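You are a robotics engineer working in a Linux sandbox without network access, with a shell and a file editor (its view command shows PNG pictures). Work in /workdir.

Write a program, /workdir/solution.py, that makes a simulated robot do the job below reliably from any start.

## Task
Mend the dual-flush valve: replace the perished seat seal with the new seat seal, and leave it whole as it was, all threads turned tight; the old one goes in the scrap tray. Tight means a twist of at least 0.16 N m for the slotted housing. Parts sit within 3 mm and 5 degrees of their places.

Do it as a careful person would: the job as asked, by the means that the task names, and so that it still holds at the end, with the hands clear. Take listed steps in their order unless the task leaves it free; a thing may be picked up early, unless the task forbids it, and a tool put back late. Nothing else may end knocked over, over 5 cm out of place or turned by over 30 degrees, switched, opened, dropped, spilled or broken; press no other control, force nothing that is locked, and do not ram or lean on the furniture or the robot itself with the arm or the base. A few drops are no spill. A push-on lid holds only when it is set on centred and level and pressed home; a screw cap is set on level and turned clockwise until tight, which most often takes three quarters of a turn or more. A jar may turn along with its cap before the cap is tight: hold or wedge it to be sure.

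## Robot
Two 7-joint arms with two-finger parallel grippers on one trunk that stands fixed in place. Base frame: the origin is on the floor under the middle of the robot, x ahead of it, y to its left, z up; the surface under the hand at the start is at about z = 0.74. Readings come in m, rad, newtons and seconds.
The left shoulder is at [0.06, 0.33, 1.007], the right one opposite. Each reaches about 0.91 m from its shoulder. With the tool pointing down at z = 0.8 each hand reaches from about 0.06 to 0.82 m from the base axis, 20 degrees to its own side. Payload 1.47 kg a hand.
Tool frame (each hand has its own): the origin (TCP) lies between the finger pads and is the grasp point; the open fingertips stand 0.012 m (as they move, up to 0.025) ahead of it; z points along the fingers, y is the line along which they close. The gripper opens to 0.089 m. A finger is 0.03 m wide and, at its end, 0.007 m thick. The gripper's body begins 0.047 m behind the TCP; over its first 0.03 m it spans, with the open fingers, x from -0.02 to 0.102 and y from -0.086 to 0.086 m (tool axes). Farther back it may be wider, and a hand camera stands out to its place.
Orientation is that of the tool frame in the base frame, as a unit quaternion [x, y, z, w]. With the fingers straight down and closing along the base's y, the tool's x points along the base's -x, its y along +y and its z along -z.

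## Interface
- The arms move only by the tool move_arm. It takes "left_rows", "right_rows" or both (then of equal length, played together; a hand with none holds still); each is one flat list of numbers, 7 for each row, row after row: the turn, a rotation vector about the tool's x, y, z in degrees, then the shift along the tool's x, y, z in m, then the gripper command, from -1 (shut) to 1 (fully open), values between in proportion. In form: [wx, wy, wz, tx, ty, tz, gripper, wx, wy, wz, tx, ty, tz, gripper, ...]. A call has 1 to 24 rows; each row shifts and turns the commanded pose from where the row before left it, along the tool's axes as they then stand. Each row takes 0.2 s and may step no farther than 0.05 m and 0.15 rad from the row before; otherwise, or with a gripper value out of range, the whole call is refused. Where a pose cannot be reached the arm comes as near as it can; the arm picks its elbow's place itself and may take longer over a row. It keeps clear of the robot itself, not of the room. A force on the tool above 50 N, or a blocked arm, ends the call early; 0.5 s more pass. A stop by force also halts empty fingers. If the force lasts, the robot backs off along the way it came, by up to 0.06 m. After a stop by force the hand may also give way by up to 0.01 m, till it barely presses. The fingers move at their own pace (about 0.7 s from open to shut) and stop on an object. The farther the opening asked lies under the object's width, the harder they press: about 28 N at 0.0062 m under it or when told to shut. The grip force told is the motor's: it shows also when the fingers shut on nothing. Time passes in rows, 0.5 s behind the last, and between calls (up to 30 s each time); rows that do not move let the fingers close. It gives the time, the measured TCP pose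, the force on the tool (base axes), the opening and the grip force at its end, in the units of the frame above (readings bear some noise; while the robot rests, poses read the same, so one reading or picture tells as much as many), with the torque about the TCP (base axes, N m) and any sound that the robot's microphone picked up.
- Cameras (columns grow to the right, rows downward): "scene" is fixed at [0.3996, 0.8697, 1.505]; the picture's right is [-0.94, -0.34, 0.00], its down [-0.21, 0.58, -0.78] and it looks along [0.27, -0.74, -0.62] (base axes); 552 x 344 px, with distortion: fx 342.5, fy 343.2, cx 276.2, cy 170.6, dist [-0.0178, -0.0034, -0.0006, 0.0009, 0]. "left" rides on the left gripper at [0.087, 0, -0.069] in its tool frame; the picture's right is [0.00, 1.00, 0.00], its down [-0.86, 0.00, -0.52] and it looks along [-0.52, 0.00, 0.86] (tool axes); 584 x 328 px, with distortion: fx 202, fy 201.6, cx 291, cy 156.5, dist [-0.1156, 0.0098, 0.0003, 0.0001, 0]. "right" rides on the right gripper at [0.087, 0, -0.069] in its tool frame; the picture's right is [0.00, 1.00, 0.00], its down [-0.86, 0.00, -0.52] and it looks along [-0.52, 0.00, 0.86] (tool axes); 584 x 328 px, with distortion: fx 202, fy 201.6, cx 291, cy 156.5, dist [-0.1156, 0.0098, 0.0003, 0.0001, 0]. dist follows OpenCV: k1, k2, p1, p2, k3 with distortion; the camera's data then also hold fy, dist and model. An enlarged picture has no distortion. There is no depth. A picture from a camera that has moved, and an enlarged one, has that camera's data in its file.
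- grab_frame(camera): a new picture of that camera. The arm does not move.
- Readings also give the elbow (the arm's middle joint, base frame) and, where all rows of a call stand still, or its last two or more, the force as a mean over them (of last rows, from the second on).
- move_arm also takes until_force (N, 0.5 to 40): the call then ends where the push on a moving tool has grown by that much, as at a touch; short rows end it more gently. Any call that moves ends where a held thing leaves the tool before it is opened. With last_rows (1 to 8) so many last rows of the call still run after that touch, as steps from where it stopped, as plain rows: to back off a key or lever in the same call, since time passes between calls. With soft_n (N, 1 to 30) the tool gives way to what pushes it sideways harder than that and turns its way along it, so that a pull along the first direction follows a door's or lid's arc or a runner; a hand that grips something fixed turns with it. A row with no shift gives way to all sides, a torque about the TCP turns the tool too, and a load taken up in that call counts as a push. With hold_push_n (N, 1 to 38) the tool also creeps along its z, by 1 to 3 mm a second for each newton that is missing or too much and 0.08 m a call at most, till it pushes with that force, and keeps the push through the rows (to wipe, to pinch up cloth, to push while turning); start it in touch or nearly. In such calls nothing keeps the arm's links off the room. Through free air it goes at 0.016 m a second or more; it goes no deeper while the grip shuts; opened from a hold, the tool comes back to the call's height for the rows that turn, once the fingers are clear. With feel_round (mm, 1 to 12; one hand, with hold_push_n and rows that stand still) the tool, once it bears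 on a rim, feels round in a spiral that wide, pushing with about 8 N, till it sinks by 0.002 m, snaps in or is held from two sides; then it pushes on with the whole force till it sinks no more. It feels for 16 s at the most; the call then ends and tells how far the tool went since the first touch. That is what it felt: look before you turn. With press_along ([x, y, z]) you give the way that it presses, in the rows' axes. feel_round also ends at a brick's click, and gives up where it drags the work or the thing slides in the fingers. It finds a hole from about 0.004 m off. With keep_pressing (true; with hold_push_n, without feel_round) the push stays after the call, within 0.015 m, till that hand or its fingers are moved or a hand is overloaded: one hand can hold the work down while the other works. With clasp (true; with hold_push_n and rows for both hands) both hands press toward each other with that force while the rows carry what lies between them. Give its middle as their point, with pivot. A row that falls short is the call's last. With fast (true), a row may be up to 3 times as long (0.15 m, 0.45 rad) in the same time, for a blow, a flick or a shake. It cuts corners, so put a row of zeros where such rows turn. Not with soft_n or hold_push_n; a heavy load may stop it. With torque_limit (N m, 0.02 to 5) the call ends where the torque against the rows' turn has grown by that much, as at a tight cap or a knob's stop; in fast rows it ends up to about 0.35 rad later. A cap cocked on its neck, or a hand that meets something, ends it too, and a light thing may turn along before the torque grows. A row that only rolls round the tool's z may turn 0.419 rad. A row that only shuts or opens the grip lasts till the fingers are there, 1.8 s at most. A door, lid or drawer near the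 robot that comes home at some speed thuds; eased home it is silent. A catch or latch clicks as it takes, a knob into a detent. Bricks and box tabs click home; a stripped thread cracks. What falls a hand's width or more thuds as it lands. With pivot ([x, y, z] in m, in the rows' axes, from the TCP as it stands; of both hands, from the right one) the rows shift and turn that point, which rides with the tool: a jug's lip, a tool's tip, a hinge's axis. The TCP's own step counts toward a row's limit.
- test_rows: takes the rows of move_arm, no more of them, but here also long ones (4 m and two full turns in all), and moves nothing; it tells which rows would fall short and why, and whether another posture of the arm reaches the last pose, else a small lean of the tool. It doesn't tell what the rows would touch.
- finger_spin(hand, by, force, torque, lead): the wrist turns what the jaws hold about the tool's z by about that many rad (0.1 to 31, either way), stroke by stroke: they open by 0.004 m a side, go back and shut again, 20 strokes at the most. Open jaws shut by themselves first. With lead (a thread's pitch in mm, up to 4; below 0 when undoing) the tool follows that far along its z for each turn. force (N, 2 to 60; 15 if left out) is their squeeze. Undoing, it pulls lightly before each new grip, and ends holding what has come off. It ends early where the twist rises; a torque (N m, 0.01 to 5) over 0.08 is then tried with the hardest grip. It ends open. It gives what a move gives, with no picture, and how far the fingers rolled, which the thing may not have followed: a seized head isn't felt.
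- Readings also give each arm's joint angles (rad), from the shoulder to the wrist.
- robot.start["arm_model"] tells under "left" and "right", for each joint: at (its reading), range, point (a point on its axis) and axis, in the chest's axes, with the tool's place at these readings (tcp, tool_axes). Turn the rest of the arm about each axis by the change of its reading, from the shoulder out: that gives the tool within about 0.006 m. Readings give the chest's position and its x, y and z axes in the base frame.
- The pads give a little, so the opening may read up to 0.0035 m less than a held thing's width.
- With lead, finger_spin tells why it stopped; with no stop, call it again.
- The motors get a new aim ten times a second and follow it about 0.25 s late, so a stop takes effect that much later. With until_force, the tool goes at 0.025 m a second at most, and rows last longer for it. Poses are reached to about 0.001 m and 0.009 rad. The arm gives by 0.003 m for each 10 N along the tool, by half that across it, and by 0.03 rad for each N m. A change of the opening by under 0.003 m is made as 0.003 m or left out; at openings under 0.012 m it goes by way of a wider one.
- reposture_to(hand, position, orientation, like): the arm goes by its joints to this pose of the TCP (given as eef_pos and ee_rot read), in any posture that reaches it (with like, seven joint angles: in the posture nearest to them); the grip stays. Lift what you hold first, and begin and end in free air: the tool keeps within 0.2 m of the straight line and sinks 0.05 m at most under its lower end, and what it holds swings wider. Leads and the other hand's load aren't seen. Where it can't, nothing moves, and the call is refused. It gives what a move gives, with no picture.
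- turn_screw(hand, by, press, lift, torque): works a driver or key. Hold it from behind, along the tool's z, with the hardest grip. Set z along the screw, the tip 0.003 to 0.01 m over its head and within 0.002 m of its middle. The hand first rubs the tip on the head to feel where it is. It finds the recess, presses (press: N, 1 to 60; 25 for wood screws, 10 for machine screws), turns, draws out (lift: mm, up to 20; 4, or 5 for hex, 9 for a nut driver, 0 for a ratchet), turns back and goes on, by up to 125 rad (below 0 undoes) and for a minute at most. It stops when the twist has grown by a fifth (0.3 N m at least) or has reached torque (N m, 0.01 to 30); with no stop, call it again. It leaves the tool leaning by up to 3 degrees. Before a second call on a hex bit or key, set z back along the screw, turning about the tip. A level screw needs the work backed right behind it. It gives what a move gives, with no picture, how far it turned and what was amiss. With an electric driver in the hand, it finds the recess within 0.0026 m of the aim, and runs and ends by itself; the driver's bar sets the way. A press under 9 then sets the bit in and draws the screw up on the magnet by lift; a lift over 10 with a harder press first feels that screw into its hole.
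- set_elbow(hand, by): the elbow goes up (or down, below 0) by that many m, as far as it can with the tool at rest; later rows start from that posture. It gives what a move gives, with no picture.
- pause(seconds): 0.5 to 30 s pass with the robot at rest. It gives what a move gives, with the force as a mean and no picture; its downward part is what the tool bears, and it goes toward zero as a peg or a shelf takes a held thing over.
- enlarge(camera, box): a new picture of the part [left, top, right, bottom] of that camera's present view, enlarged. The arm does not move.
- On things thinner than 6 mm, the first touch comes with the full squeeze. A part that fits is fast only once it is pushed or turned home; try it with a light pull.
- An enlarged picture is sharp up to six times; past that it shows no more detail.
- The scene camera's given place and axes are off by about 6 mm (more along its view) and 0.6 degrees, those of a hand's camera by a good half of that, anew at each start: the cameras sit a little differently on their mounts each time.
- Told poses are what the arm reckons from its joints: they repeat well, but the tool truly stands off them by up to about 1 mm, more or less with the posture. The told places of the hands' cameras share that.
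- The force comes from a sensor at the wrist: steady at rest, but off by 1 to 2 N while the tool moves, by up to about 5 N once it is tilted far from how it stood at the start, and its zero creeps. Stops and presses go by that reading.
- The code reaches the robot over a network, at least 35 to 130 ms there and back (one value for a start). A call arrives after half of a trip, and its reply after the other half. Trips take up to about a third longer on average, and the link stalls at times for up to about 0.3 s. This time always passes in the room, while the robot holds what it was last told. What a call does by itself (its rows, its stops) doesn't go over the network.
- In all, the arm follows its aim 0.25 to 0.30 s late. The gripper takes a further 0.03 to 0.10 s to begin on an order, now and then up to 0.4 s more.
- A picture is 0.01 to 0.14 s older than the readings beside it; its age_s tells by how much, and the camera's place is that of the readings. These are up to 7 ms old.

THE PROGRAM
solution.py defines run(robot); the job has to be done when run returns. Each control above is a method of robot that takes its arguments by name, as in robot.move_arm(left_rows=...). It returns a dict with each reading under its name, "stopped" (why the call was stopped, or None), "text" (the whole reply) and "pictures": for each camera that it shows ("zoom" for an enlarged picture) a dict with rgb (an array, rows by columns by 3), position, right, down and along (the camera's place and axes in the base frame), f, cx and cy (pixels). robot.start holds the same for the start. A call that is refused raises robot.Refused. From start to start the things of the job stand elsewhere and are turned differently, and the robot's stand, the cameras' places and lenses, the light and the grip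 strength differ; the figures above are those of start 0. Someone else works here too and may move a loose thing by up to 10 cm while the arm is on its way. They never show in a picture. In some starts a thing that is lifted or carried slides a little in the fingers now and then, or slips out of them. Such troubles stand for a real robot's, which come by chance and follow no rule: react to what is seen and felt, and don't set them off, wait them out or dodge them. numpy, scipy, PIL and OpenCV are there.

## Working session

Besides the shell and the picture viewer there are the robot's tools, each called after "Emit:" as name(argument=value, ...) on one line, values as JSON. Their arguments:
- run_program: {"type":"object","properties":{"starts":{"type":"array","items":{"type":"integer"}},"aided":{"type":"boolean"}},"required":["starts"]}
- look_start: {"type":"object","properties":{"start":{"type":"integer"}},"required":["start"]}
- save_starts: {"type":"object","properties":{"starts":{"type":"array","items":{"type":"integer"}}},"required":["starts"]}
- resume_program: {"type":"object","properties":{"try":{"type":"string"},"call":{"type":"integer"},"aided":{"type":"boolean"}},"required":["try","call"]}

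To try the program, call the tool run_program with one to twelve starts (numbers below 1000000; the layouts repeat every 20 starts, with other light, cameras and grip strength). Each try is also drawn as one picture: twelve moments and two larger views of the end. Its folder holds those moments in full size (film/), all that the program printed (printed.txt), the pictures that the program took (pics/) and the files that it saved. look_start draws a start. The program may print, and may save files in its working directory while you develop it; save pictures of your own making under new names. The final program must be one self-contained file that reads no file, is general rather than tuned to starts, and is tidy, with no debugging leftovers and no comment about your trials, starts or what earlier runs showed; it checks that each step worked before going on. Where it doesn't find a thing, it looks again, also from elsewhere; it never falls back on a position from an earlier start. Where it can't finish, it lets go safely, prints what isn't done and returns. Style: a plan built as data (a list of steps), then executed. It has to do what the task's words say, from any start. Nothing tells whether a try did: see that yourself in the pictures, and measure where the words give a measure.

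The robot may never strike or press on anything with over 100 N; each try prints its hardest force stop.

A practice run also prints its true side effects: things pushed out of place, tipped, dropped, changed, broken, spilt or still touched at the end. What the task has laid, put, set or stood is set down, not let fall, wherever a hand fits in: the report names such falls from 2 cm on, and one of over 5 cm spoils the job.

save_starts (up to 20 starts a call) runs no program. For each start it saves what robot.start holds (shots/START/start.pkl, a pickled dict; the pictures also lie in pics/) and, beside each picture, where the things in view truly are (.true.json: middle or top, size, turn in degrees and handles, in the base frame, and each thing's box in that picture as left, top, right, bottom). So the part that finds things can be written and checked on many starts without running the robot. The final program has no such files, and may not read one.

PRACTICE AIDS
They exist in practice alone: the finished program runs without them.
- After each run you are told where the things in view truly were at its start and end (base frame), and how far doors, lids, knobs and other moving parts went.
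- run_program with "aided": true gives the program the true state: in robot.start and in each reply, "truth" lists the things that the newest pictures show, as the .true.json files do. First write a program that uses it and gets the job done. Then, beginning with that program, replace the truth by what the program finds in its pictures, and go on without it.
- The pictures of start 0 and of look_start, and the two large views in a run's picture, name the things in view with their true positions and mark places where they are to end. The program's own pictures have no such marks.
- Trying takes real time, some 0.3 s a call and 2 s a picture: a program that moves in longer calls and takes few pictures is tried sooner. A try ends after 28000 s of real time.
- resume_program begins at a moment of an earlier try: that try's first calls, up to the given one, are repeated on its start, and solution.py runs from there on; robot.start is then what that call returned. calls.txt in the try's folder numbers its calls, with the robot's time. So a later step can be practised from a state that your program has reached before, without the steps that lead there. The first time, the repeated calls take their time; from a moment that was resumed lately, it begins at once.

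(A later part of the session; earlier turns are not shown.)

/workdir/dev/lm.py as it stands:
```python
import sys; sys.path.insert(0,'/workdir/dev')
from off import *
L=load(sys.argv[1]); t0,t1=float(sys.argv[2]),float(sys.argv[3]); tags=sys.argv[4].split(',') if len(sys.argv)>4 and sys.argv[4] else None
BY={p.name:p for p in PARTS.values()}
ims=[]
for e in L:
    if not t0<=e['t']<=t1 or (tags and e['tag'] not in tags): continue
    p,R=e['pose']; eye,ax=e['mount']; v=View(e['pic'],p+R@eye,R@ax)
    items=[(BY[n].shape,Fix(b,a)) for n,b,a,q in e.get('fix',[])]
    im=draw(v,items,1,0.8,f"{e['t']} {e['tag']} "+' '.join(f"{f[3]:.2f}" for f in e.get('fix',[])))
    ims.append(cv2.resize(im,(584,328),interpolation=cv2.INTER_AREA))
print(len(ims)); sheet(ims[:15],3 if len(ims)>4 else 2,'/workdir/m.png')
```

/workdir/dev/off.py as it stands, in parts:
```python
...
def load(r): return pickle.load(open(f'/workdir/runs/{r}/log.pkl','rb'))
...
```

View /workdir/m.png

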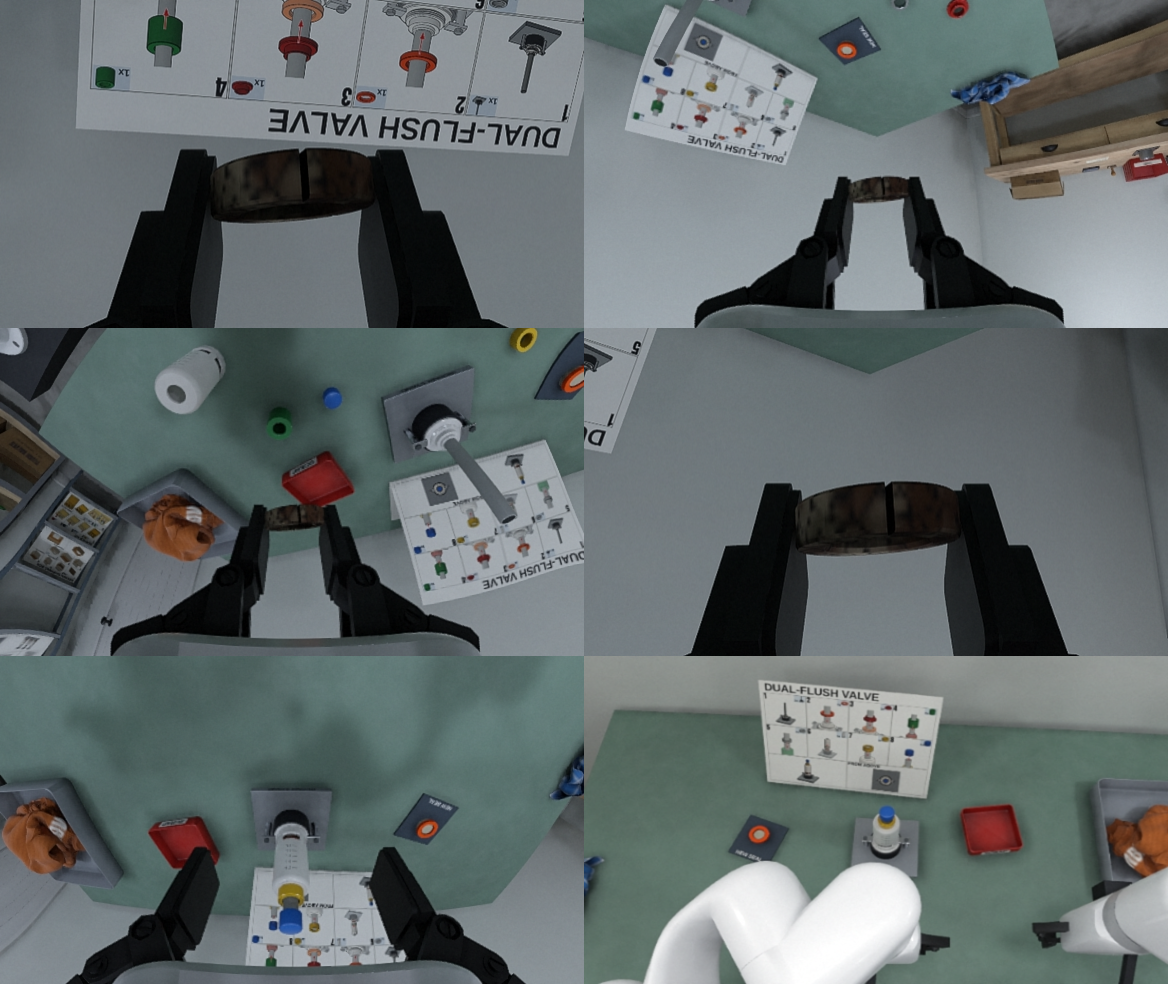

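```bash
cd /workdir; awk '/# lay the perished/,/# see that/' runs/048_start112/dev.txt | cut -c1-260; head -20 runs/048_start112/dev.txt | cut -c1-200; python3 - <<'E'
import json
for n in ['212_zoom','223_left','237_left','347_zoom','365_zoom','372_zoom','375_right']:
    j=json.load(open(f'/workdir/runs/047_start112/pics/{n}.json')); print(n,j['position'],j['along'])
E
```

```text
# lay the perished seal in the scrap tray t=274.0 call=169
  hand perished  t=291.6 q=0.87 tilt=1.7 err=[-0.3, -0.7, 1.1] T=0 yaw=-91.0
     slide [-0.6, -0.1, -2.2] gap 0.0312 gf 11.4
   ! t=291.6 ['test_rows', 'left hand would fall short: row 1, 2 (row 1: joint 6 at its end (1 is at the shoulder); short by 0.038 m and 0.105 rad; another posture of the arm rea']
   ! t=292.8 ['test_rows', 'left hand would fall short: row 1 (row 1: joint 5, 6 at its end (1 is at the shoulder); short by 0.016 m and 0.052 rad; another posture of the arm rea']
   ! t=295.6 ['test_rows', 'left hand would fall short: row 1, 2 (row 1: joint 6 at its end (1 is at the shoulder); short by 0.031 m and 0.07 rad; another posture of the arm reac']
  tray False
   ! t=295.6 ['test_rows', 'left hand would fall short: row 1, 2 (row 1: joint 6 at its end (1 is at the shoulder); short by 0.031 m and 0.07 rad; another posture of the arm reac']
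   ! t=298.1 ['test_rows', 'left hand would fall short: row 1 (row 1: joint 5, 6 at its end (1 is at the shoulder); short by 0.004 m and 0.035 rad; another posture of the arm rea']
   ! t=299.5 ['test_rows', 'left hand would fall short: row 1, 2 (row 1: the arm is stretched; short by 0.031 m and 0.07 rad; another posture of the arm reaches the last pose)']
   ! t=301.8 ['heard: thud, thud', 'stopped in row 7 (left hand): the held thing left the tool; the commanded pose is now the measured one']
Trouble while trying to lay the perished seal in the scrap tray: stopped in row 7 (left hand): the held thing left the tool; the commanded pose is now the measured one
  LOSS perished seat seal t 304.5 hand at [-0.216 -0.07   0.324] now (array([-0.141, -0.015,  0.003]), 0) True
   ! t=313.9 ['reposture_to', '']
  mouth g=0.73 q=0.85 shift [0.5, -0.5, -0.0] err [0.9, -0.1, 0.7]
  tray ([3.4, -3.1], -1)
  intray perished  t=318.1 NONE true=([0.469, 0.245, 0.744], 0) seen=True
  spot perished  t=329.7 q=0.99 tilt=0.0 err=[-7.3, -1.0, 0.7] T=0 yaw=-70.0
  exam perished  t=329.7 q=0.89 tilt=0.0 err=[-7.2, -0.6, 0.4] T=0 yaw=-70.0
  choose left pick at [-0.15 -0.02] d 0.41 lean 42 swing 16 room 40.4 cost 0.0 spent 1
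  near perished  t=344.7 q=0.97 tilt=0.0 err=[-0.8, -0.4, -0.1] T=0 yaw=-70.0
  hand perished  t=351.1 q=0.81 tilt=2.4 err=[-1.7, 0.5, 1.6] T=0 yaw=-72.0
     slide [0.1, -0.0, -6.6] gap 0.0316 gf 11.1
  tray ([4.2, -2.9], 0)
  choose left lay at [ 0.06 -0.25] d 0.69 lean 32 swing 8 room 4.0 cost 0.001 spent 1
  tray ([4.1, -3.1], 0)
  intray perished  t=374.6 q=1.00 tilt=0.0 err=[0.6, 0.4, 0.7] T=0 yaw=-97.0
# see that the valve stands where it stood t=374.6 call=255
# find the valve, the new seal and the scrap tray t=0 call=0
  tray ([4.8, -4.2], 0)
  spot new seat  t=9.0 q=0.99 tilt=0.0 err=[-1.0, 1.0, 0.0] T=0 yaw=-108.0
  spot new seat  t=9.0 q=0.91 tilt=0.0 err=[-1.0, 5.0, 0.0] T=0 yaw=-108.0
  spot new seat  t=9.0 q=0.91 tilt=0.0 err=[-9.0, -23.0, 0.0] T=0 yaw=-108.0
  spot new seat  t=9.0 q=0.71 tilt=0.0 err=[7.0, 5.0, 0.0] T=0 yaw=-108.0
  plate 88
  tube err [0.4, 0.4, 0.7] left
# take off the top cap t=15.6 call=18
   ! t=26.6 ['heard: pop']
  hand top cap t=27.6 q=0.72 tilt=0.7 err=[0.2, 0.5, 0.1] T=0 yaw=-90.0
     slide [-0.1, 0.0, -0.0] gap 0.0304 gf 28.3
  choose left lay at [-0.13 -0.16] d 0.48 lean 42 swing 16 room 50.9 cost 0.021 spent 1
  near top cap t=45.1 q=0.96 tilt=0.0 err=[-0.8, 0.6, 0.7] T=0 yaw=-111.0
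# take off the stop collar t=45.1 call=38
  hand stop coll t=58.7 q=0.88 tilt=0.1 err=[-0.2, -0.4, 0.5] T=0 yaw=-90.0
     slide [-0.6, 0.0, 0.1] gap 0.0372 gf 27.8
  choose left lay at [-0.1   0.18] d 0.46 lean 42 swing 16 room 37.6 cost 0.032 spent 1
  near stop coll t=76.0 q=0.98 tilt=0.0 err=[0.4, 0.1, 0.2] T=0 yaw=-70.0
# unscrew the housing t=76.0 call=58
212_zoom [0.4971, 0.2423, 1.1002] [0.9433, 0.1489, -0.2965]
223_left [0.2801, 0.3538, 1.1633] [0.6972, 0.6564, -0.2882]
237_left [0.3294, 0.1078, 1.0896] [0.6527, -0.3307, -0.6816]
347_zoom [0.2797, 0.3548, 1.1648] [0.6934, 0.6594, -0.2907]
365_zoom [0.4909, 0.2474, 1.0903] [0.7117, 0.1109, -0.6937]
372_zoom [0.2973, -0.3708, 1.2394] [0.3693, -0.3598, -0.8568]
375_right [0.4934, -0.0803, 1.0892] [0.6993, 0.2271, -0.6778]
```

```bash
cd /workdir; sed -n 260,330p runs/047_start112/calls.txt | awk '{printf "%s:%s:%s  ", $1,$2,$4} END {print ""}'; cat dev/mkr.py; cat dev/mk.sh; cat dev/off.py | head -60
```

```text
260:338.8:test_rows  261:340.0:move_arm  262:340.3:test_rows  263:340.4:test_rows  264:341.5:move_arm  265:341.7:test_rows  266:341.8:test_rows  267:341.9:test_rows  268:342.9:move_arm  269:343.3:test_rows  270:343.4:test_rows  271:344.4:move_arm  272:344.6:test_rows  273:346.8:pause  274:346.9:test_rows  275:347.0:enlarge  276:347.4:test_rows  277:352.2:move_arm  278:354.6:move_arm  279:360.0:move_arm  280:361.1:move_arm  281:363.9:move_arm  282:365.1:move_arm  283:367.4:move_arm  284:369.0:move_arm  285:369.1:test_rows  286:369.2:test_rows  287:370.2:move_arm  288:377.5:reposture_to  289:377.6:test_rows  290:378.8:move_arm  291:378.9:enlarge  292:379.8:move_arm  293:379.9:test_rows  294:380.0:test_rows  295:382.3:move_arm  296:383.1:move_arm  297:383.9:move_arm  298:384.0:enlarge  299:384.3:test_rows  300:388.1:move_arm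  301:388.2:grab_frame  302:389.2:enlarge  303:390.9:move_arm  304:391.0:test_rows  305:391.1:test_rows  306:394.2:move_arm  307:394.3:test_rows  308:398.7:move_arm  309:398.8:enlarge  310:399.0:enlarge  311:399.6:test_rows  312:401.8:move_arm  313:403.5:move_arm  314:408.3:move_arm  315:408.4:enlarge  316:409.4:move_arm  317:411.4:move_arm  318:412.6:move_arm  319:413.8:move_arm  320:414.9:move_arm  321:414.9:enlarge  322:416.8:move_arm  323:416.9:test_rows  324:419.5:move_arm  325:419.6:grab_frame  326:420.6:test_rows  327:422.6:move_arm  328:425.2:move_arm  329:431.4:move_arm  330:433.8:move_arm  
import pickle,base64,zlib,sys
S=pickle.load(open(f'/workdir/runs/{sys.argv[1]}/states.pkl','rb')); s=[x for x in S if sys.argv[2] in x['title']][0]
for a in s['arms'].values(): a['frame']=dict(a['frame'],rgb=a['frame']['rgb']*0)
R=lambda f:open('/workdir/dev/'+f).read()
open('/workdir/solution.py','w').write(R('p1.py')+R('p2.py')+'\n_RESUME=%r\n'%base64.b64encode(zlib.compress(pickle.dumps(s)))+R('wrap.py')+(R(sys.argv[3]) if len(sys.argv)>3 else ''))
print(s['title'],'call',s['call'])
cd /workdir; cat dev/p1.py dev/p2.py > dev/main.py; if [ "$1" = final ]; then cp dev/main.py solution.py; else cat dev/main.py dev/wrap.py > solution.py; fi; python3 -m py_compile solution.py && echo ok
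import sys,pickle,json; sys.path.insert(0,'/workdir/dev')
from p1 import *
from PIL import Image
PARTS={'cap':CAP,'collar':COLLAR,'housing':HOUSING,'ring':RING,'float':FLOAT,'disc':DISC,'old':OLD_SEAL,'new':NEW_SEAL}
def load(r): return pickle.load(open(f'/workdir/runs/{r}/log.pkl','rb'))
def draw(view,items,scale=1,gamma=0.7,text=''):
    im=(255*np.clip(view.rgb/255.,0,1)**gamma).astype(np.uint8); im=cv2.resize(im,None,fx=scale,fy=scale,interpolation=cv2.INTER_CUBIC)
    for sh,f in items:
        P,T,N,seen=sh.edges(f.base,f.axes,view.eye)
        for (u,v),s in zip((view.project(P)+0.5)*scale-0.5,seen):
            if s and abs(u)<5000 and abs(v)<5000: cv2.circle(im,(int(u*16),int(v*16)),18,(255,0,255),-1,cv2.LINE_AA,4)
    cv2.putText(im,text,(5,18),0,0.5,(255,255,0),1,cv2.LINE_AA)
    return im
def sheet(ims,cols,out):
    H=max(i.shape[0] for i in ims); W=max(i.shape[1] for i in ims)
    ims=[np.pad(i,((0,H-i.shape[0]),(0,W-i.shape[1]),(0,0))) for i in ims]
    while len(ims)%cols: ims.append(np.zeros_like(ims[0]))
    Image.fromarray(np.vstack([np.hstack(ims[i:i+cols]) for i in range(0,len(ims),cols)])).save(out)
def calib(pic,p,R):
    t=View(pic); eye,axes=R.T@(t.eye-p),R.T@t.axes; v=View(pic,eye,axes)
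    sh=lattice((-0.009,0.009,0.0015),(-0.009,0.009,0.0015),(-0.012,0.012,0.003))@axes.T
    g=match(v,OpenFingers(),None,sh,slack=0.0012)
    f=fit(v,OpenFingers(),g,[0.005]*3,[0.35]*3,Fix(np.zeros(3)))
    return f.axes.T@(eye-f.base),f.axes.T@axes,g,f,v,eye,axes
```

```bash
cd /workdir; python3 - <<'E'
import pickle,numpy as np
C=pickle.load(open('runs/048_start112/calls.pkl','rb'))
for i,(n,st,k,rep) in enumerate(C):
    t=rep.get('t')
    if 160<=i<=200:
        if n=='test_rows': print(i,n,rep['text'][:330].replace('\n',' | '))
        elif 'left_eef_pos' in rep: print(i,n,t,np.round(rep['left_eef_pos'],3),np.round(rep['left_joint angles'],2),np.round(rep['left_elbow'],2),rep.get('stopped'))
import glob
s=pickle.load(open(glob.glob('shots/*/start.pkl')[0],'rb'))
print(s['arm_model']['left'])
E
```

```text
160 test_rows every row is in reach
161 move_arm 259.8 [0.486 0.002 1.054] [ 1.89  0.72 -1.76  1.77 -2.15 -0.87 -0.44] [0.05 0.14 1.23] None
162 move_arm 261.4 [0.485 0.003 0.923] [ 1.87  0.58 -1.49  2.1  -1.96 -0.44 -0.71] [0.06 0.16 1.25] None
163 move_arm 266.9 [0.487 0.002 0.806] [ 1.03  0.39 -0.42  2.14 -2.35  0.08 -0.48] [0.16 0.21 1.26] None
164 move_arm 267.9 [0.487 0.002 0.796] [ 1.    0.41 -0.38  2.13 -2.39  0.1  -0.44] [0.16 0.2  1.26] None
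165 move_arm 270.5 [0.487 0.001 0.778] [ 0.95  0.45 -0.31  2.12 -2.45  0.14 -0.38] [0.17 0.2  1.25] stopped in row 10 (left hand): the force on the tool changed by as much as was asked; the commanded pose now lies on the row's line, as far along as the tool got
166 move_arm 271.7 [0.487 0.001 0.778] [ 0.95  0.45 -0.31  2.12 -2.44  0.14 -0.38] [0.17 0.2  1.25] None
167 move_arm 274.0 [0.487 0.001 0.816] [ 1.06  0.37 -0.46  2.15 -2.29  0.06 -0.56] [0.15 0.21 1.26] None
169 move_arm 276.8 [0.487 0.002 1.045] [ 1.62 -0.3  -0.88  2.27 -0.96  0.53 -2.11] [0.1  0.38 1.3 ] None
170 test_rows every row is in reach
171 move_arm 279.0 [0.546 0.25  1.046] [ 1.22 -0.57 -0.86  2.38 -1.19  0.77 -1.94] [0.05 0.47 1.27] None
172 move_arm 280.6 [0.547 0.251 0.911] [ 1.24 -0.15 -1.12  2.47 -1.57  0.3  -1.45] [0.1  0.37 1.3 ] None
173 move_arm 284.0 [0.546 0.249 0.843] [ 1.03  0.22 -0.92  2.34 -2.18  0.06 -0.63] [0.15 0.27 1.29] None
174 move_arm 287.2 [0.607 0.26  0.842] [ 0.76  0.4  -0.73  2.09 -2.25 -0.06 -0.55] [0.19 0.25 1.26] None
175 move_arm 288.5 [0.606 0.26  0.843] [ 0.76  0.4  -0.73  2.09 -2.25 -0.06 -0.55] [0.19 0.25 1.26] None
176 move_arm 289.9 [0.607 0.26  0.856] [ 0.87  0.4  -0.85  2.09 -2.2  -0.11 -0.59] [0.19 0.24 1.26] None
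177 move_arm 291.6 [0.606 0.26  1.106] [ 1.25  0.62 -1.64  1.52 -2.35 -0.94 -0.25] [0.16 0.19 1.25] None
179 test_rows left hand would fall short: row 1, 2 (row 1: joint 6 at its end (1 is at the shoulder); short by 0.038 m and 0.105 rad; another posture of the arm reaches the last pose)
180 test_rows every row is in reach
181 move_arm 292.8 [0.606 0.26  1.106] [ 1.25  0.62 -1.64  1.52 -2.35 -0.94 -0.25] [0.16 0.19 1.25] None
182 test_rows left hand would fall short: row 1 (row 1: joint 5, 6 at its end (1 is at the shoulder); short by 0.016 m and 0.052 rad; another posture of the arm reaches the last pose)
183 test_rows every row is in reach
184 move_arm 295.6 [0.359 0.429 1.17 ] [ 1.74  0.83 -2.6   2.01 -2.63 -1.13 -0.14] [0.06 0.14 1.24] None
185 test_rows left hand would fall short: row 1, 2 (row 1: joint 6 at its end (1 is at the shoulder); short by 0.031 m and 0.07 rad; another posture of the arm reaches the last pose)
187 test_rows left hand would fall short: row 1, 2 (row 1: joint 6 at its end (1 is at the shoulder); short by 0.031 m and 0.07 rad; another posture of the arm reaches the last pose)
188 test_rows every row is in reach
189 move_arm 298.1 [0.36  0.429 1.106] [ 1.81  0.91 -2.58  2.24 -2.59 -0.98 -0.16] [0.04 0.13 1.22] None
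190 test_rows left hand would fall short: row 1 (row 1: joint 5, 6 at its end (1 is at the shoulder); short by 0.004 m and 0.035 rad; another posture of the arm reaches the last pose)
191 test_rows every row is in reach
192 move_arm 299.5 [0.36 0.43 1.17] [ 1.73  0.82 -2.59  2.   -2.64 -1.14 -0.14] [0.06 0.14 1.24] None
193 test_rows left hand would fall short: row 1, 2 (row 1: the arm is stretched; short by 0.031 m and 0.07 rad; another posture of the arm reaches the last pose)
194 test_rows every row is in reach
195 move_arm 301.8 [0.398 0.188 1.088] [ 1.99  0.74 -2.18  1.92 -2.48 -1.25 -0.34] [0.03 0.15 1.24] stopped in row 7 (left hand): the held thing left the tool; the commanded pose is now the measured one
197 pause 304.5 [0.398 0.188 1.088] [ 1.99  0.74 -2.18  1.93 -2.48 -1.25 -0.34] [0.03 0.15 1.24] None
199 pause 306.7 [0.398 0.188 1.088] [ 1.99  0.74 -2.18  1.93 -2.48 -1.25 -0.34] [0.03 0.15 1.24] None
200 move_arm 307.9 [0.398 0.188 1.088] [ 1.99  0.74 -2.18  1.93 -2.48 -1.25 -0.34] [0.03 0.15 1.24] None
{'at': [0.85957, -0.28117, -0.21694, 1.66731, -0.06126, 1.74934, -2.50001], 'range': [[-3.05433, 3.05433], [-2.02458, 2.05949], [-3.05433, 3.05433], [-0.05236, 3.15905], [-3.05433, 3.05433], [-1.65806, 3.10669], [-3.05433, 3.05433]], 'point': [[0.06, 0.33, 0.0], [0.06, 0.33, 0.0], [0.0069, 0.3916, 0.2815], [0.0476, 0.3617, 0.2957], [0.3098, 0.1723, 0.4325], [0.3098, 0.1723, 0.4325], [0.3708, 0.1269, 0.3355]], 'axis': [[0.0, 0.0, -1.0], [0.7576, 0.6527, 0.0], [0.1811, -0.2102, -0.9607], [0.6049, 0.7941, -0.0597], [-0.7893, 0.5879, -0.1771], [0.5973, 0.8021, 0.0006], [0.0001, -0.0008, 1.0]], 'slides': [False, False, False, False, False, False, False], 'tcp': [0.3707, 0.1271, 0.1857], 'tool_axes': [[-1.0, -0.0016, 0.0001], [-0.0016, 1.0, 0.0008], [-0.0001, 0.0008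, -1.0]]}
```

```bash
cd /workdir; awk '/# fit the lift disc/,/# fit the float/' runs/048_start110/dev.txt | grep -v "^  spot" | cut -c1-210
```

```text
# fit the lift disc t=369.3 call=231
  exam lift disc t=374.8 q=0.65 tilt=0.0 err=[-1.3, 0.5, -0.4] T=0 yaw=-47.0
  choose right pick at [-0.21  0.46] d 0.71 lean 42 swing 16 room 38.1 cost 0.0 spent 1
  near lift disc t=385.7 q=0.98 tilt=0.0 err=[-0.5, -0.4, -0.8] T=0 yaw=-47.0
  hand lift disc t=393.1 q=0.95 tilt=0.2 err=[-0.3, 0.2, -1.2] T=0 yaw=-47.0
     slide [0.9, -0.0, 0.4] gap 0.032 gf 28.2
   ! t=397.2 ['heard: thud', 'stopped in row 7 (right hand): the held thing left the tool; the commanded pose is now the measured one']
Trouble while trying to fit the lift disc: stopped in row 7 (right hand): the held thing left the tool; the commanded pose is now the measured one
  LOSS lift disc t 399.9 hand at [-0.095  0.22   0.278] now (array([-0.089,  0.265,  0.012]), 166) True
  mouth g=0.84 q=0.79 shift [-0.2, 1.5, 0.0] err [0.6, 1.5, -0.0]
  exam lift disc t=408.6 q=0.88 tilt=128.4 err=[0.8, 2.5, 4.0] T=166 yaw=-154.0 ax=38
  choose right pick at [-0.1   0.26] d 0.64 lean 22 swing 1 room 16.8 cost 0.134 spent 1
  near lift disc t=419.5 NONE true=([0.572, 0.075, 0.752], 166) seen=True
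Trouble while trying to fit the lift disc: the lift disc isn't where it seemed to be
  mouth g=0.82 q=0.81 shift [-0.4, 1.5, 0.0] err [0.3, 1.5, -0.0]
  exam lift disc t=430.6 q=0.92 tilt=135.7 err=[-0.6, 1.5, 3.6] T=166 yaw=-154.0 ax=46
  choose right pick at [-0.09  0.26] d 0.65 lean 0 swing 173 room 13.9 cost 0.104 spent 2
  near lift disc t=446.0 NONE true=([0.572, 0.075, 0.752], 166) seen=True
Trouble while trying to fit the lift disc: the lift disc isn't where it seemed to be
  mouth g=0.83 q=0.80 shift [-0.8, 0.5, 0.0] err [-0.0, 0.5, -0.0]
  exam lift disc t=459.9 q=0.92 tilt=135.9 err=[-0.4, 2.3, 3.8] T=166 yaw=-154.0 ax=46
  choose right pick at [-0.1   0.26] d 0.64 lean -30 swing 173 room 13.0 cost 0.128 spent 3
  near lift disc t=475.2 NONE true=([0.572, 0.075, 0.752], 166) seen=True
Trouble while trying to fit the lift disc: the lift disc isn't where it seemed to be
  mouth g=0.85 q=0.81 shift [-0.8, 0.8, 0.0] err [-0.0, 0.8, -0.0]
  exam lift disc t=488.0 q=0.90 tilt=135.6 err=[-0.2, 2.1, 3.6] T=166 yaw=-154.0 ax=45
  choose right pick at [-0.09  0.26] d 0.65 lean 0 swing 158 room 13.9 cost 0.11 spent 4
  near lift disc t=503.3 NONE true=([0.572, 0.075, 0.752], 166) seen=True
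Trouble while trying to fit the lift disc: the lift disc isn't where it seemed to be
  mouth g=0.86 q=0.78 shift [-0.6, 0.7, 0.0] err [0.1, 0.7, -0.0]
  exam lift disc t=515.5 q=0.92 tilt=136.2 err=[0.7, 2.5, 3.9] T=166 yaw=-154.0 ax=46
  exam lift disc t=525.6 NONE true=([0.572, 0.075, 0.752], 166) seen=True
  exam lift disc t=525.6 NONE true=([0.572, 0.075, 0.752], 166) seen=True
  exam lift disc t=525.6 NONE true=([0.572, 0.075, 0.752], 166) seen=True
  exam lift disc t=540.5 NONE true=([0.572, 0.075, 0.752], 166) seen=True
  exam lift disc t=569.4 NONE true=([0.572, 0.075, 0.752], 166) seen=False
  exam lift disc t=588.3 NONE true=([0.572, 0.075, 0.752], 166) seen=True
  exam lift disc t=596.2 NONE true=([0.572, 0.075, 0.752], 166) seen=True
  exam lift disc t=615.2 NONE true=([0.572, 0.075, 0.752], 166) seen=True
  exam lift disc t=626.5 NONE true=([0.572, 0.075, 0.752], 166) seen=True
  choose right pick at [-0.09  0.26] d 0.65 lean 0 swing 7 room 14.2 cost 0.129 spent 5
  near lift disc t=651.3 q=0.81 tilt=134.3 err=[2.0, 1.1, 0.6] T=166 yaw=-154.0 ax=35
  closed gap 0.046 [0.57, 0.83, 0.14, 1.38, -0.12, 0.94, -2.96]
  choose right lay at [-0.34  0.4 ] d 0.6 lean 44 swing 74 room 97.3 cost 0.057 spent 1
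  exam lift disc t=682.8 q=0.80 tilt=180.0 err=[-1.3, 1.1, 0.1] T=180 yaw=-177.0
  choose right pick at [-0.31  0.39] d 0.6 lean 42 swing 16 room 24.4 cost 0.106 spent 1
  near lift disc t=692.3 q=0.85 tilt=180.0 err=[-0.3, 0.2, -0.6] T=180 yaw=-177.0
  closed gap 0.0455 [1.07, 0.59, -0.05, 1.93, -2.1, 0.17, -0.83]
   ! t=702.0 ['test_rows', 'right hand would fall short: row 2, 3 (row 2: joint 7 at its end (1 is at the shoulder); short by 0.021 m and 1.274 rad; no clear posture reaches the ']
   ! t=702.0 ['test_rows', 'right hand would fall short: row 1, 2, 3 (row 1: joint 7 at its end (1 is at the shoulder); short by 0.002 m and 0.105 rad; no clear posture reaches t']
  choose right lay at [-0.3   0.43] d 0.64 lean -68 swing 88 room 26.0 cost 0.054 spent 3
  exam lift disc t=726.6 q=0.62 tilt=0.0 err=[-2.1, -0.4, -0.6] T=0 yaw=20.0
  choose right pick at [-0.3   0.42] d 0.64 lean 42 swing 16 room 41.0 cost 0.0 spent 1
  near lift disc t=736.4 q=0.98 tilt=0.0 err=[-0.9, -0.2, -0.6] T=0 yaw=20.0
  hand lift disc t=743.8 q=0.92 tilt=0.1 err=[-0.4, 0.8, -0.7] T=0 yaw=20.0
     slide [0.4, 0.0, 0.6] gap 0.032 gf 28.3
  hand lift disc t=750.5 q=0.90 tilt=0.5 err=[-0.2, 0.2, -0.9] T=1 yaw=-28.0
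     slide [0.6, 0.0, 0.7] gap 0.032 gf 28.1
  tubeseen g=1.00 q=1.00 shift [-0.3, 0.6, -1.2] err [0.5, 0.7, -1.2]
  entry stops 0 right True
  down 4.0 [-1.1 -1.  -1.1] stops 1
  seat lift disc t=773.4 q=0.79 tilt=1.7 err=[1.0, -0.4, -1.4] T=0 yaw=-28.0
     level -1.4
# fit the float t=773.4 call=493
```

```bash
cd /workdir; for s in 107 111; do awk '/# fit the new seal/,/# fit the lift/' runs/048_start$s/dev.txt | grep -v "^  spot" | cut -c1-210; done
```

```text
# fit the new seal t=369.3 call=239
  exam new seat  t=372.6 q=0.90 tilt=0.0 err=[0.0, -0.7, 0.6] T=0 yaw=-82.0
  choose left pick at [0.03 0.31] d 0.58 lean 42 swing 16 room 151.8 cost 0.0 spent 1
  near new seat  t=381.1 q=1.00 tilt=0.0 err=[0.4, -0.6, 1.1] T=0 yaw=-82.0
   ! t=388.1 ['stopped in row 1 (left hand): the held thing left the tool; the commanded pose is now the measured one']
Trouble while trying to fit the new seal: stopped in row 1 (left hand): the held thing left the tool; the commanded pose is now the measured one
  LOSS new seat seal t 390.7 hand at [0.032 0.312 0.066] now (array([0.036, 0.305, 0.02 ]), 25) True
  mouth g=0.86 q=0.78 shift [0.2, -1.1, 0.0] err [1.0, -1.1, 1.0]
  exam new seat  t=401.9 q=0.97 tilt=22.9 err=[5.9, -2.3, -7.6] T=25 yaw=-77.0 ax=-59
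  choose left pick at [0.04 0.3 ] d 0.59 lean 22 swing -17 room 1.9 cost 0.058 spent 1
  near new seat  t=411.9 q=0.78 tilt=23.4 err=[5.1, -1.4, -3.8] T=25 yaw=-77.0 ax=-56
  closed gap 0.0473 [2.07, -0.92, -2.11, 1.98, -1.26, 0.55, -2.68]
  choose left lay at [-0.15 -0.09] d 0.54 lean 40 swing 8 room 15.7 cost 0.096 spent 1
  exam new seat  t=442.9 q=0.80 tilt=28.7 err=[0.6, 0.0, 2.0] T=30 yaw=-99.0 ax=145
  choose left pick at [-0.15 -0.09] d 0.54 lean 42 swing 7 room 22.7 cost 0.05 spent 1
  near new seat  t=452.0 q=0.87 tilt=31.2 err=[0.3, 0.0, 0.7] T=30 yaw=-99.0 ax=147
  closed gap 0.0367 [1.55, 0.72, -0.94, 2.44, -0.58, -0.63, -2.18]
  choose left lay at [-0.14 -0.1 ] d 0.55 lean 11 swing 16 room 25.0 cost 0.096 spent 1
Trouble while trying to fit the new seal: something is in the hand's way
  LOSS new seat seal t 475.4 hand at [-0.139 -0.101  0.03 ] now (array([-0.139, -0.1  ,  0.034]), 8) True
  choose left lay at [-0.14 -0.1 ] d 0.55 lean 11 swing 36 room 16.7 cost 0.096 spent 2
Trouble while getting clear: something is in the hand's way
  LOSS new seat seal t 494.8 hand at [-0.138 -0.101  0.032] now (array([-0.139, -0.099,  0.035]), 8) True
   ! t=500.2 ['test_rows', 'left hand would fall short: row 1, 2 (row 1: joint 1 at its end (1 is at the shoulder); short by 0.028 m and 0.087 rad; another posture of the arm rea']
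   ! t=504.5 ['reposture_to', '']
  choose left lay at [-0.32 -0.24] d 0.56 lean 11 swing 16 room 30.2 cost 0.102 spent 3
  mouth g=0.87 q=0.79 shift [-0.1, -0.3, 0.0] err [0.8, -0.3, 1.0]
  exam new seat  t=527.4 q=0.88 tilt=0.0 err=[1.0, 0.4, 0.5] T=0 yaw=-106.0
   ! t=527.4 ['test_rows', 'left hand would fall short: row 2 (row 2: the arm would meet the other arm; short by 0.127 m and 0.0 rad; no clear posture reaches the last pose from ']
  choose left pick at [-0.32 -0.24] d 0.56 lean 42 swing 26 room 14.5 cost 0.0 spent 2
  near new seat  t=536.9 q=1.00 tilt=0.0 err=[1.6, -0.5, 0.8] T=0 yaw=-106.0
  hand new seat  t=543.1 q=0.92 tilt=1.2 err=[-0.4, -0.3, 0.2] T=0 yaw=-106.0
     slide [0.7, -0.0, -6.9] gap 0.0365 gf 5.6
  hand new seat  t=549.1 q=0.94 tilt=1.1 err=[0.4, 0.2, 1.4] T=0 yaw=-76.0
     slide [1.2, -0.0, -7.0] gap 0.0365 gf 5.1
  tubeseen g=1.00 q=0.96 shift [-0.1, -0.1, -0.3] err [0.8, -0.1, 0.7]
  entry stops 0 left True
  down 9.8 [-1.2  0.9  0.4] stops 0
  seat new seat  t=571.1 q=0.86 tilt=0.2 err=[1.7, -0.3, 1.2] T=0 yaw=-76.0
     level 0.2
# fit the lift disc t=571.1 call=379
# fit the new seal t=510.8 call=329
  exam new seat  t=514.0 q=0.93 tilt=0.0 err=[-0.8, -0.9, -0.4] T=0 yaw=-71.0
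  choose left pick at [0.01 0.25] d 0.56 lean 42 swing 16 room 70.0 cost 0.0 spent 1
  near new seat  t=523.5 q=1.00 tilt=0.0 err=[0.3, 0.1, -0.0] T=0 yaw=-71.0
  hand new seat  t=530.1 q=0.86 tilt=1.4 err=[-0.3, -0.2, 0.6] T=0 yaw=-68.0
     slide [0.4, 0.1, -5.8] gap 0.036 gf 4.8
   ! t=531.8 ['stopped in row 3 (left hand): the held thing left the tool; the commanded pose is now the measured one']
Trouble while trying to fit the new seal: stopped in row 3 (left hand): the held thing left the tool; the commanded pose is now the measured one
  LOSS new seat seal t 534.4 hand at [0.014 0.251 0.17 ] now (array([0.012, 0.253, 0.022]), 7) True
  mouth g=0.91 q=0.81 shift [-0.2, 0.0, 0.0] err [0.7, 0.1, 0.0]
  exam new seat  t=545.9 q=0.79 tilt=0.0 err=[1.3, -0.8, -2.4] T=7 yaw=-57.0
  choose left pick at [0.01 0.25] d 0.56 lean 42 swing 16 room 68.0 cost 0.0 spent 1
  near new seat  t=555.8 q=1.00 tilt=6.6 err=[-0.5, 0.3, 0.3] T=7 yaw=-57.0
  hand new seat  t=562.2 q=0.90 tilt=6.5 err=[-0.6, 0.4, 1.0] T=7 yaw=-57.0
     slide [0.5, -0.1, -0.5] gap 0.0403 gf 16.3
Trouble while trying to fit the new seal: something is in the hand's way
  LOSS new seat seal t 572.4 hand at [-0.    -0.     0.259] now (array([0.   , 0.   , 0.262]), 8) True
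  hand new seat  t=575.6 q=0.91 tilt=7.7 err=[-0.5, 0.1, 0.1] T=8 yaw=-82.0
     slide [0.6, -0.2, -0.5] gap 0.0399 gf 16.4
  choose left lay at [-0.26 -0.1 ] d 0.47 lean 39 swing 16 room 25.7 cost 0.099 spent 1
  mouth g=0.92 q=0.80 shift [-0.4, 0.4, 0.0] err [0.5, 0.4, 0.0]
  exam new seat  t=600.0 q=0.73 tilt=0.0 err=[1.5, -1.3, -0.9] T=4 yaw=-107.0
  choose left pick at [-0.26 -0.1 ] d 0.47 lean 42 swing 16 room 45.9 cost 0.0 spent 1
  near new seat  t=608.9 q=1.00 tilt=4.2 err=[-0.0, -0.0, 1.0] T=4 yaw=-107.0
  hand new seat  t=615.1 q=0.57 tilt=3.4 err=[-1.3, 0.1, 0.9] T=4 yaw=-107.0
     slide [-0.3, 0.0, -1.1] gap 0.0367 gf 5.3
  hand new seat  t=622.1 q=0.83 tilt=4.8 err=[-0.8, 0.4, 0.7] T=4 yaw=-81.0
     slide [-0.1, -0.1, -1.3] gap 0.0367 gf 4.9
  tubeseen g=0.95 q=0.92 shift [-0.1, 0.3, -0.1] err [0.8, 0.4, -0.1]
  entry stops 0 left True
  down 9.9 [-0.7  0.6 -0.5] stops 0
  seat new seat  t=644.8 q=0.85 tilt=0.2 err=[-0.1, 0.0, 0.2] T=0 yaw=-82.0
     level 0.2
# fit the lift disc t=644.8 call=427
```

```bash
cd /workdir; python3 dev/lm.py 048_start107 400 500; cat dev/moved.py; python3 dev/moved.py 048 2>&1 | tail
```

```text
10
import sys,glob,pickle,numpy as np
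for pre in sys.argv[1:]:
  for f in sorted(glob.glob(f'/workdir/runs/{pre}*/log.pkl')):
    L=pickle.load(open(f,'rb')); last={}; out=[]
    for e in L:
        for n,t in e['truth'].items():
            c=np.array(t.get('centre',t.get('top')))
            if n in last and c[2]<0.9 and abs(c[2]-last[n][0][2])<0.02 and np.linalg.norm((c-last[n][0])[:2])>0.008: out.append(f"{n} {np.round((c-last[n][0])*1e3)} t={last[n][1]}..{e['t']} [{e['step']}/{e['tag']}]")
            last[n]=(c,e['t'])
    print(f.split('/')[3],'; '.join(out))
048_start107 new seat seal [ 5. -7.  1.] t=381.1..388.1 [fit the new seal/attempt]; new seat seal [-180. -400.    6.] t=411.9..442.9 [fit the new seal/overlook]; stop collar [ 103. -218.    0.] t=411.9..442.9 [fit the new seal/overlook]; new seal board [-156. -420.   10.] t=411.9..442.9 [fit the new seal/overlook]; half-flush float [ 47. -27.   0.] t=637.7..645.9 [fit the float/measure]
048_start110 lift disc [-208.  133.   -4.] t=651.3..682.8 [fit the lift disc/overlook]; lift disc [-1. 29.  0.] t=692.3..726.6 [fit the lift disc/overlook]
048_start111 top cap [ 37. -13.  -5.] t=59.4..91.2 [take off the top cap/overlook]; top cap [-40. -40.   5.] t=101.2..138.7 [take off the top cap/overlook]; top cap [39. 38. -5.] t=150.8..190.6 [take off the top cap/overlook]
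048_start112 
048_start113 
```

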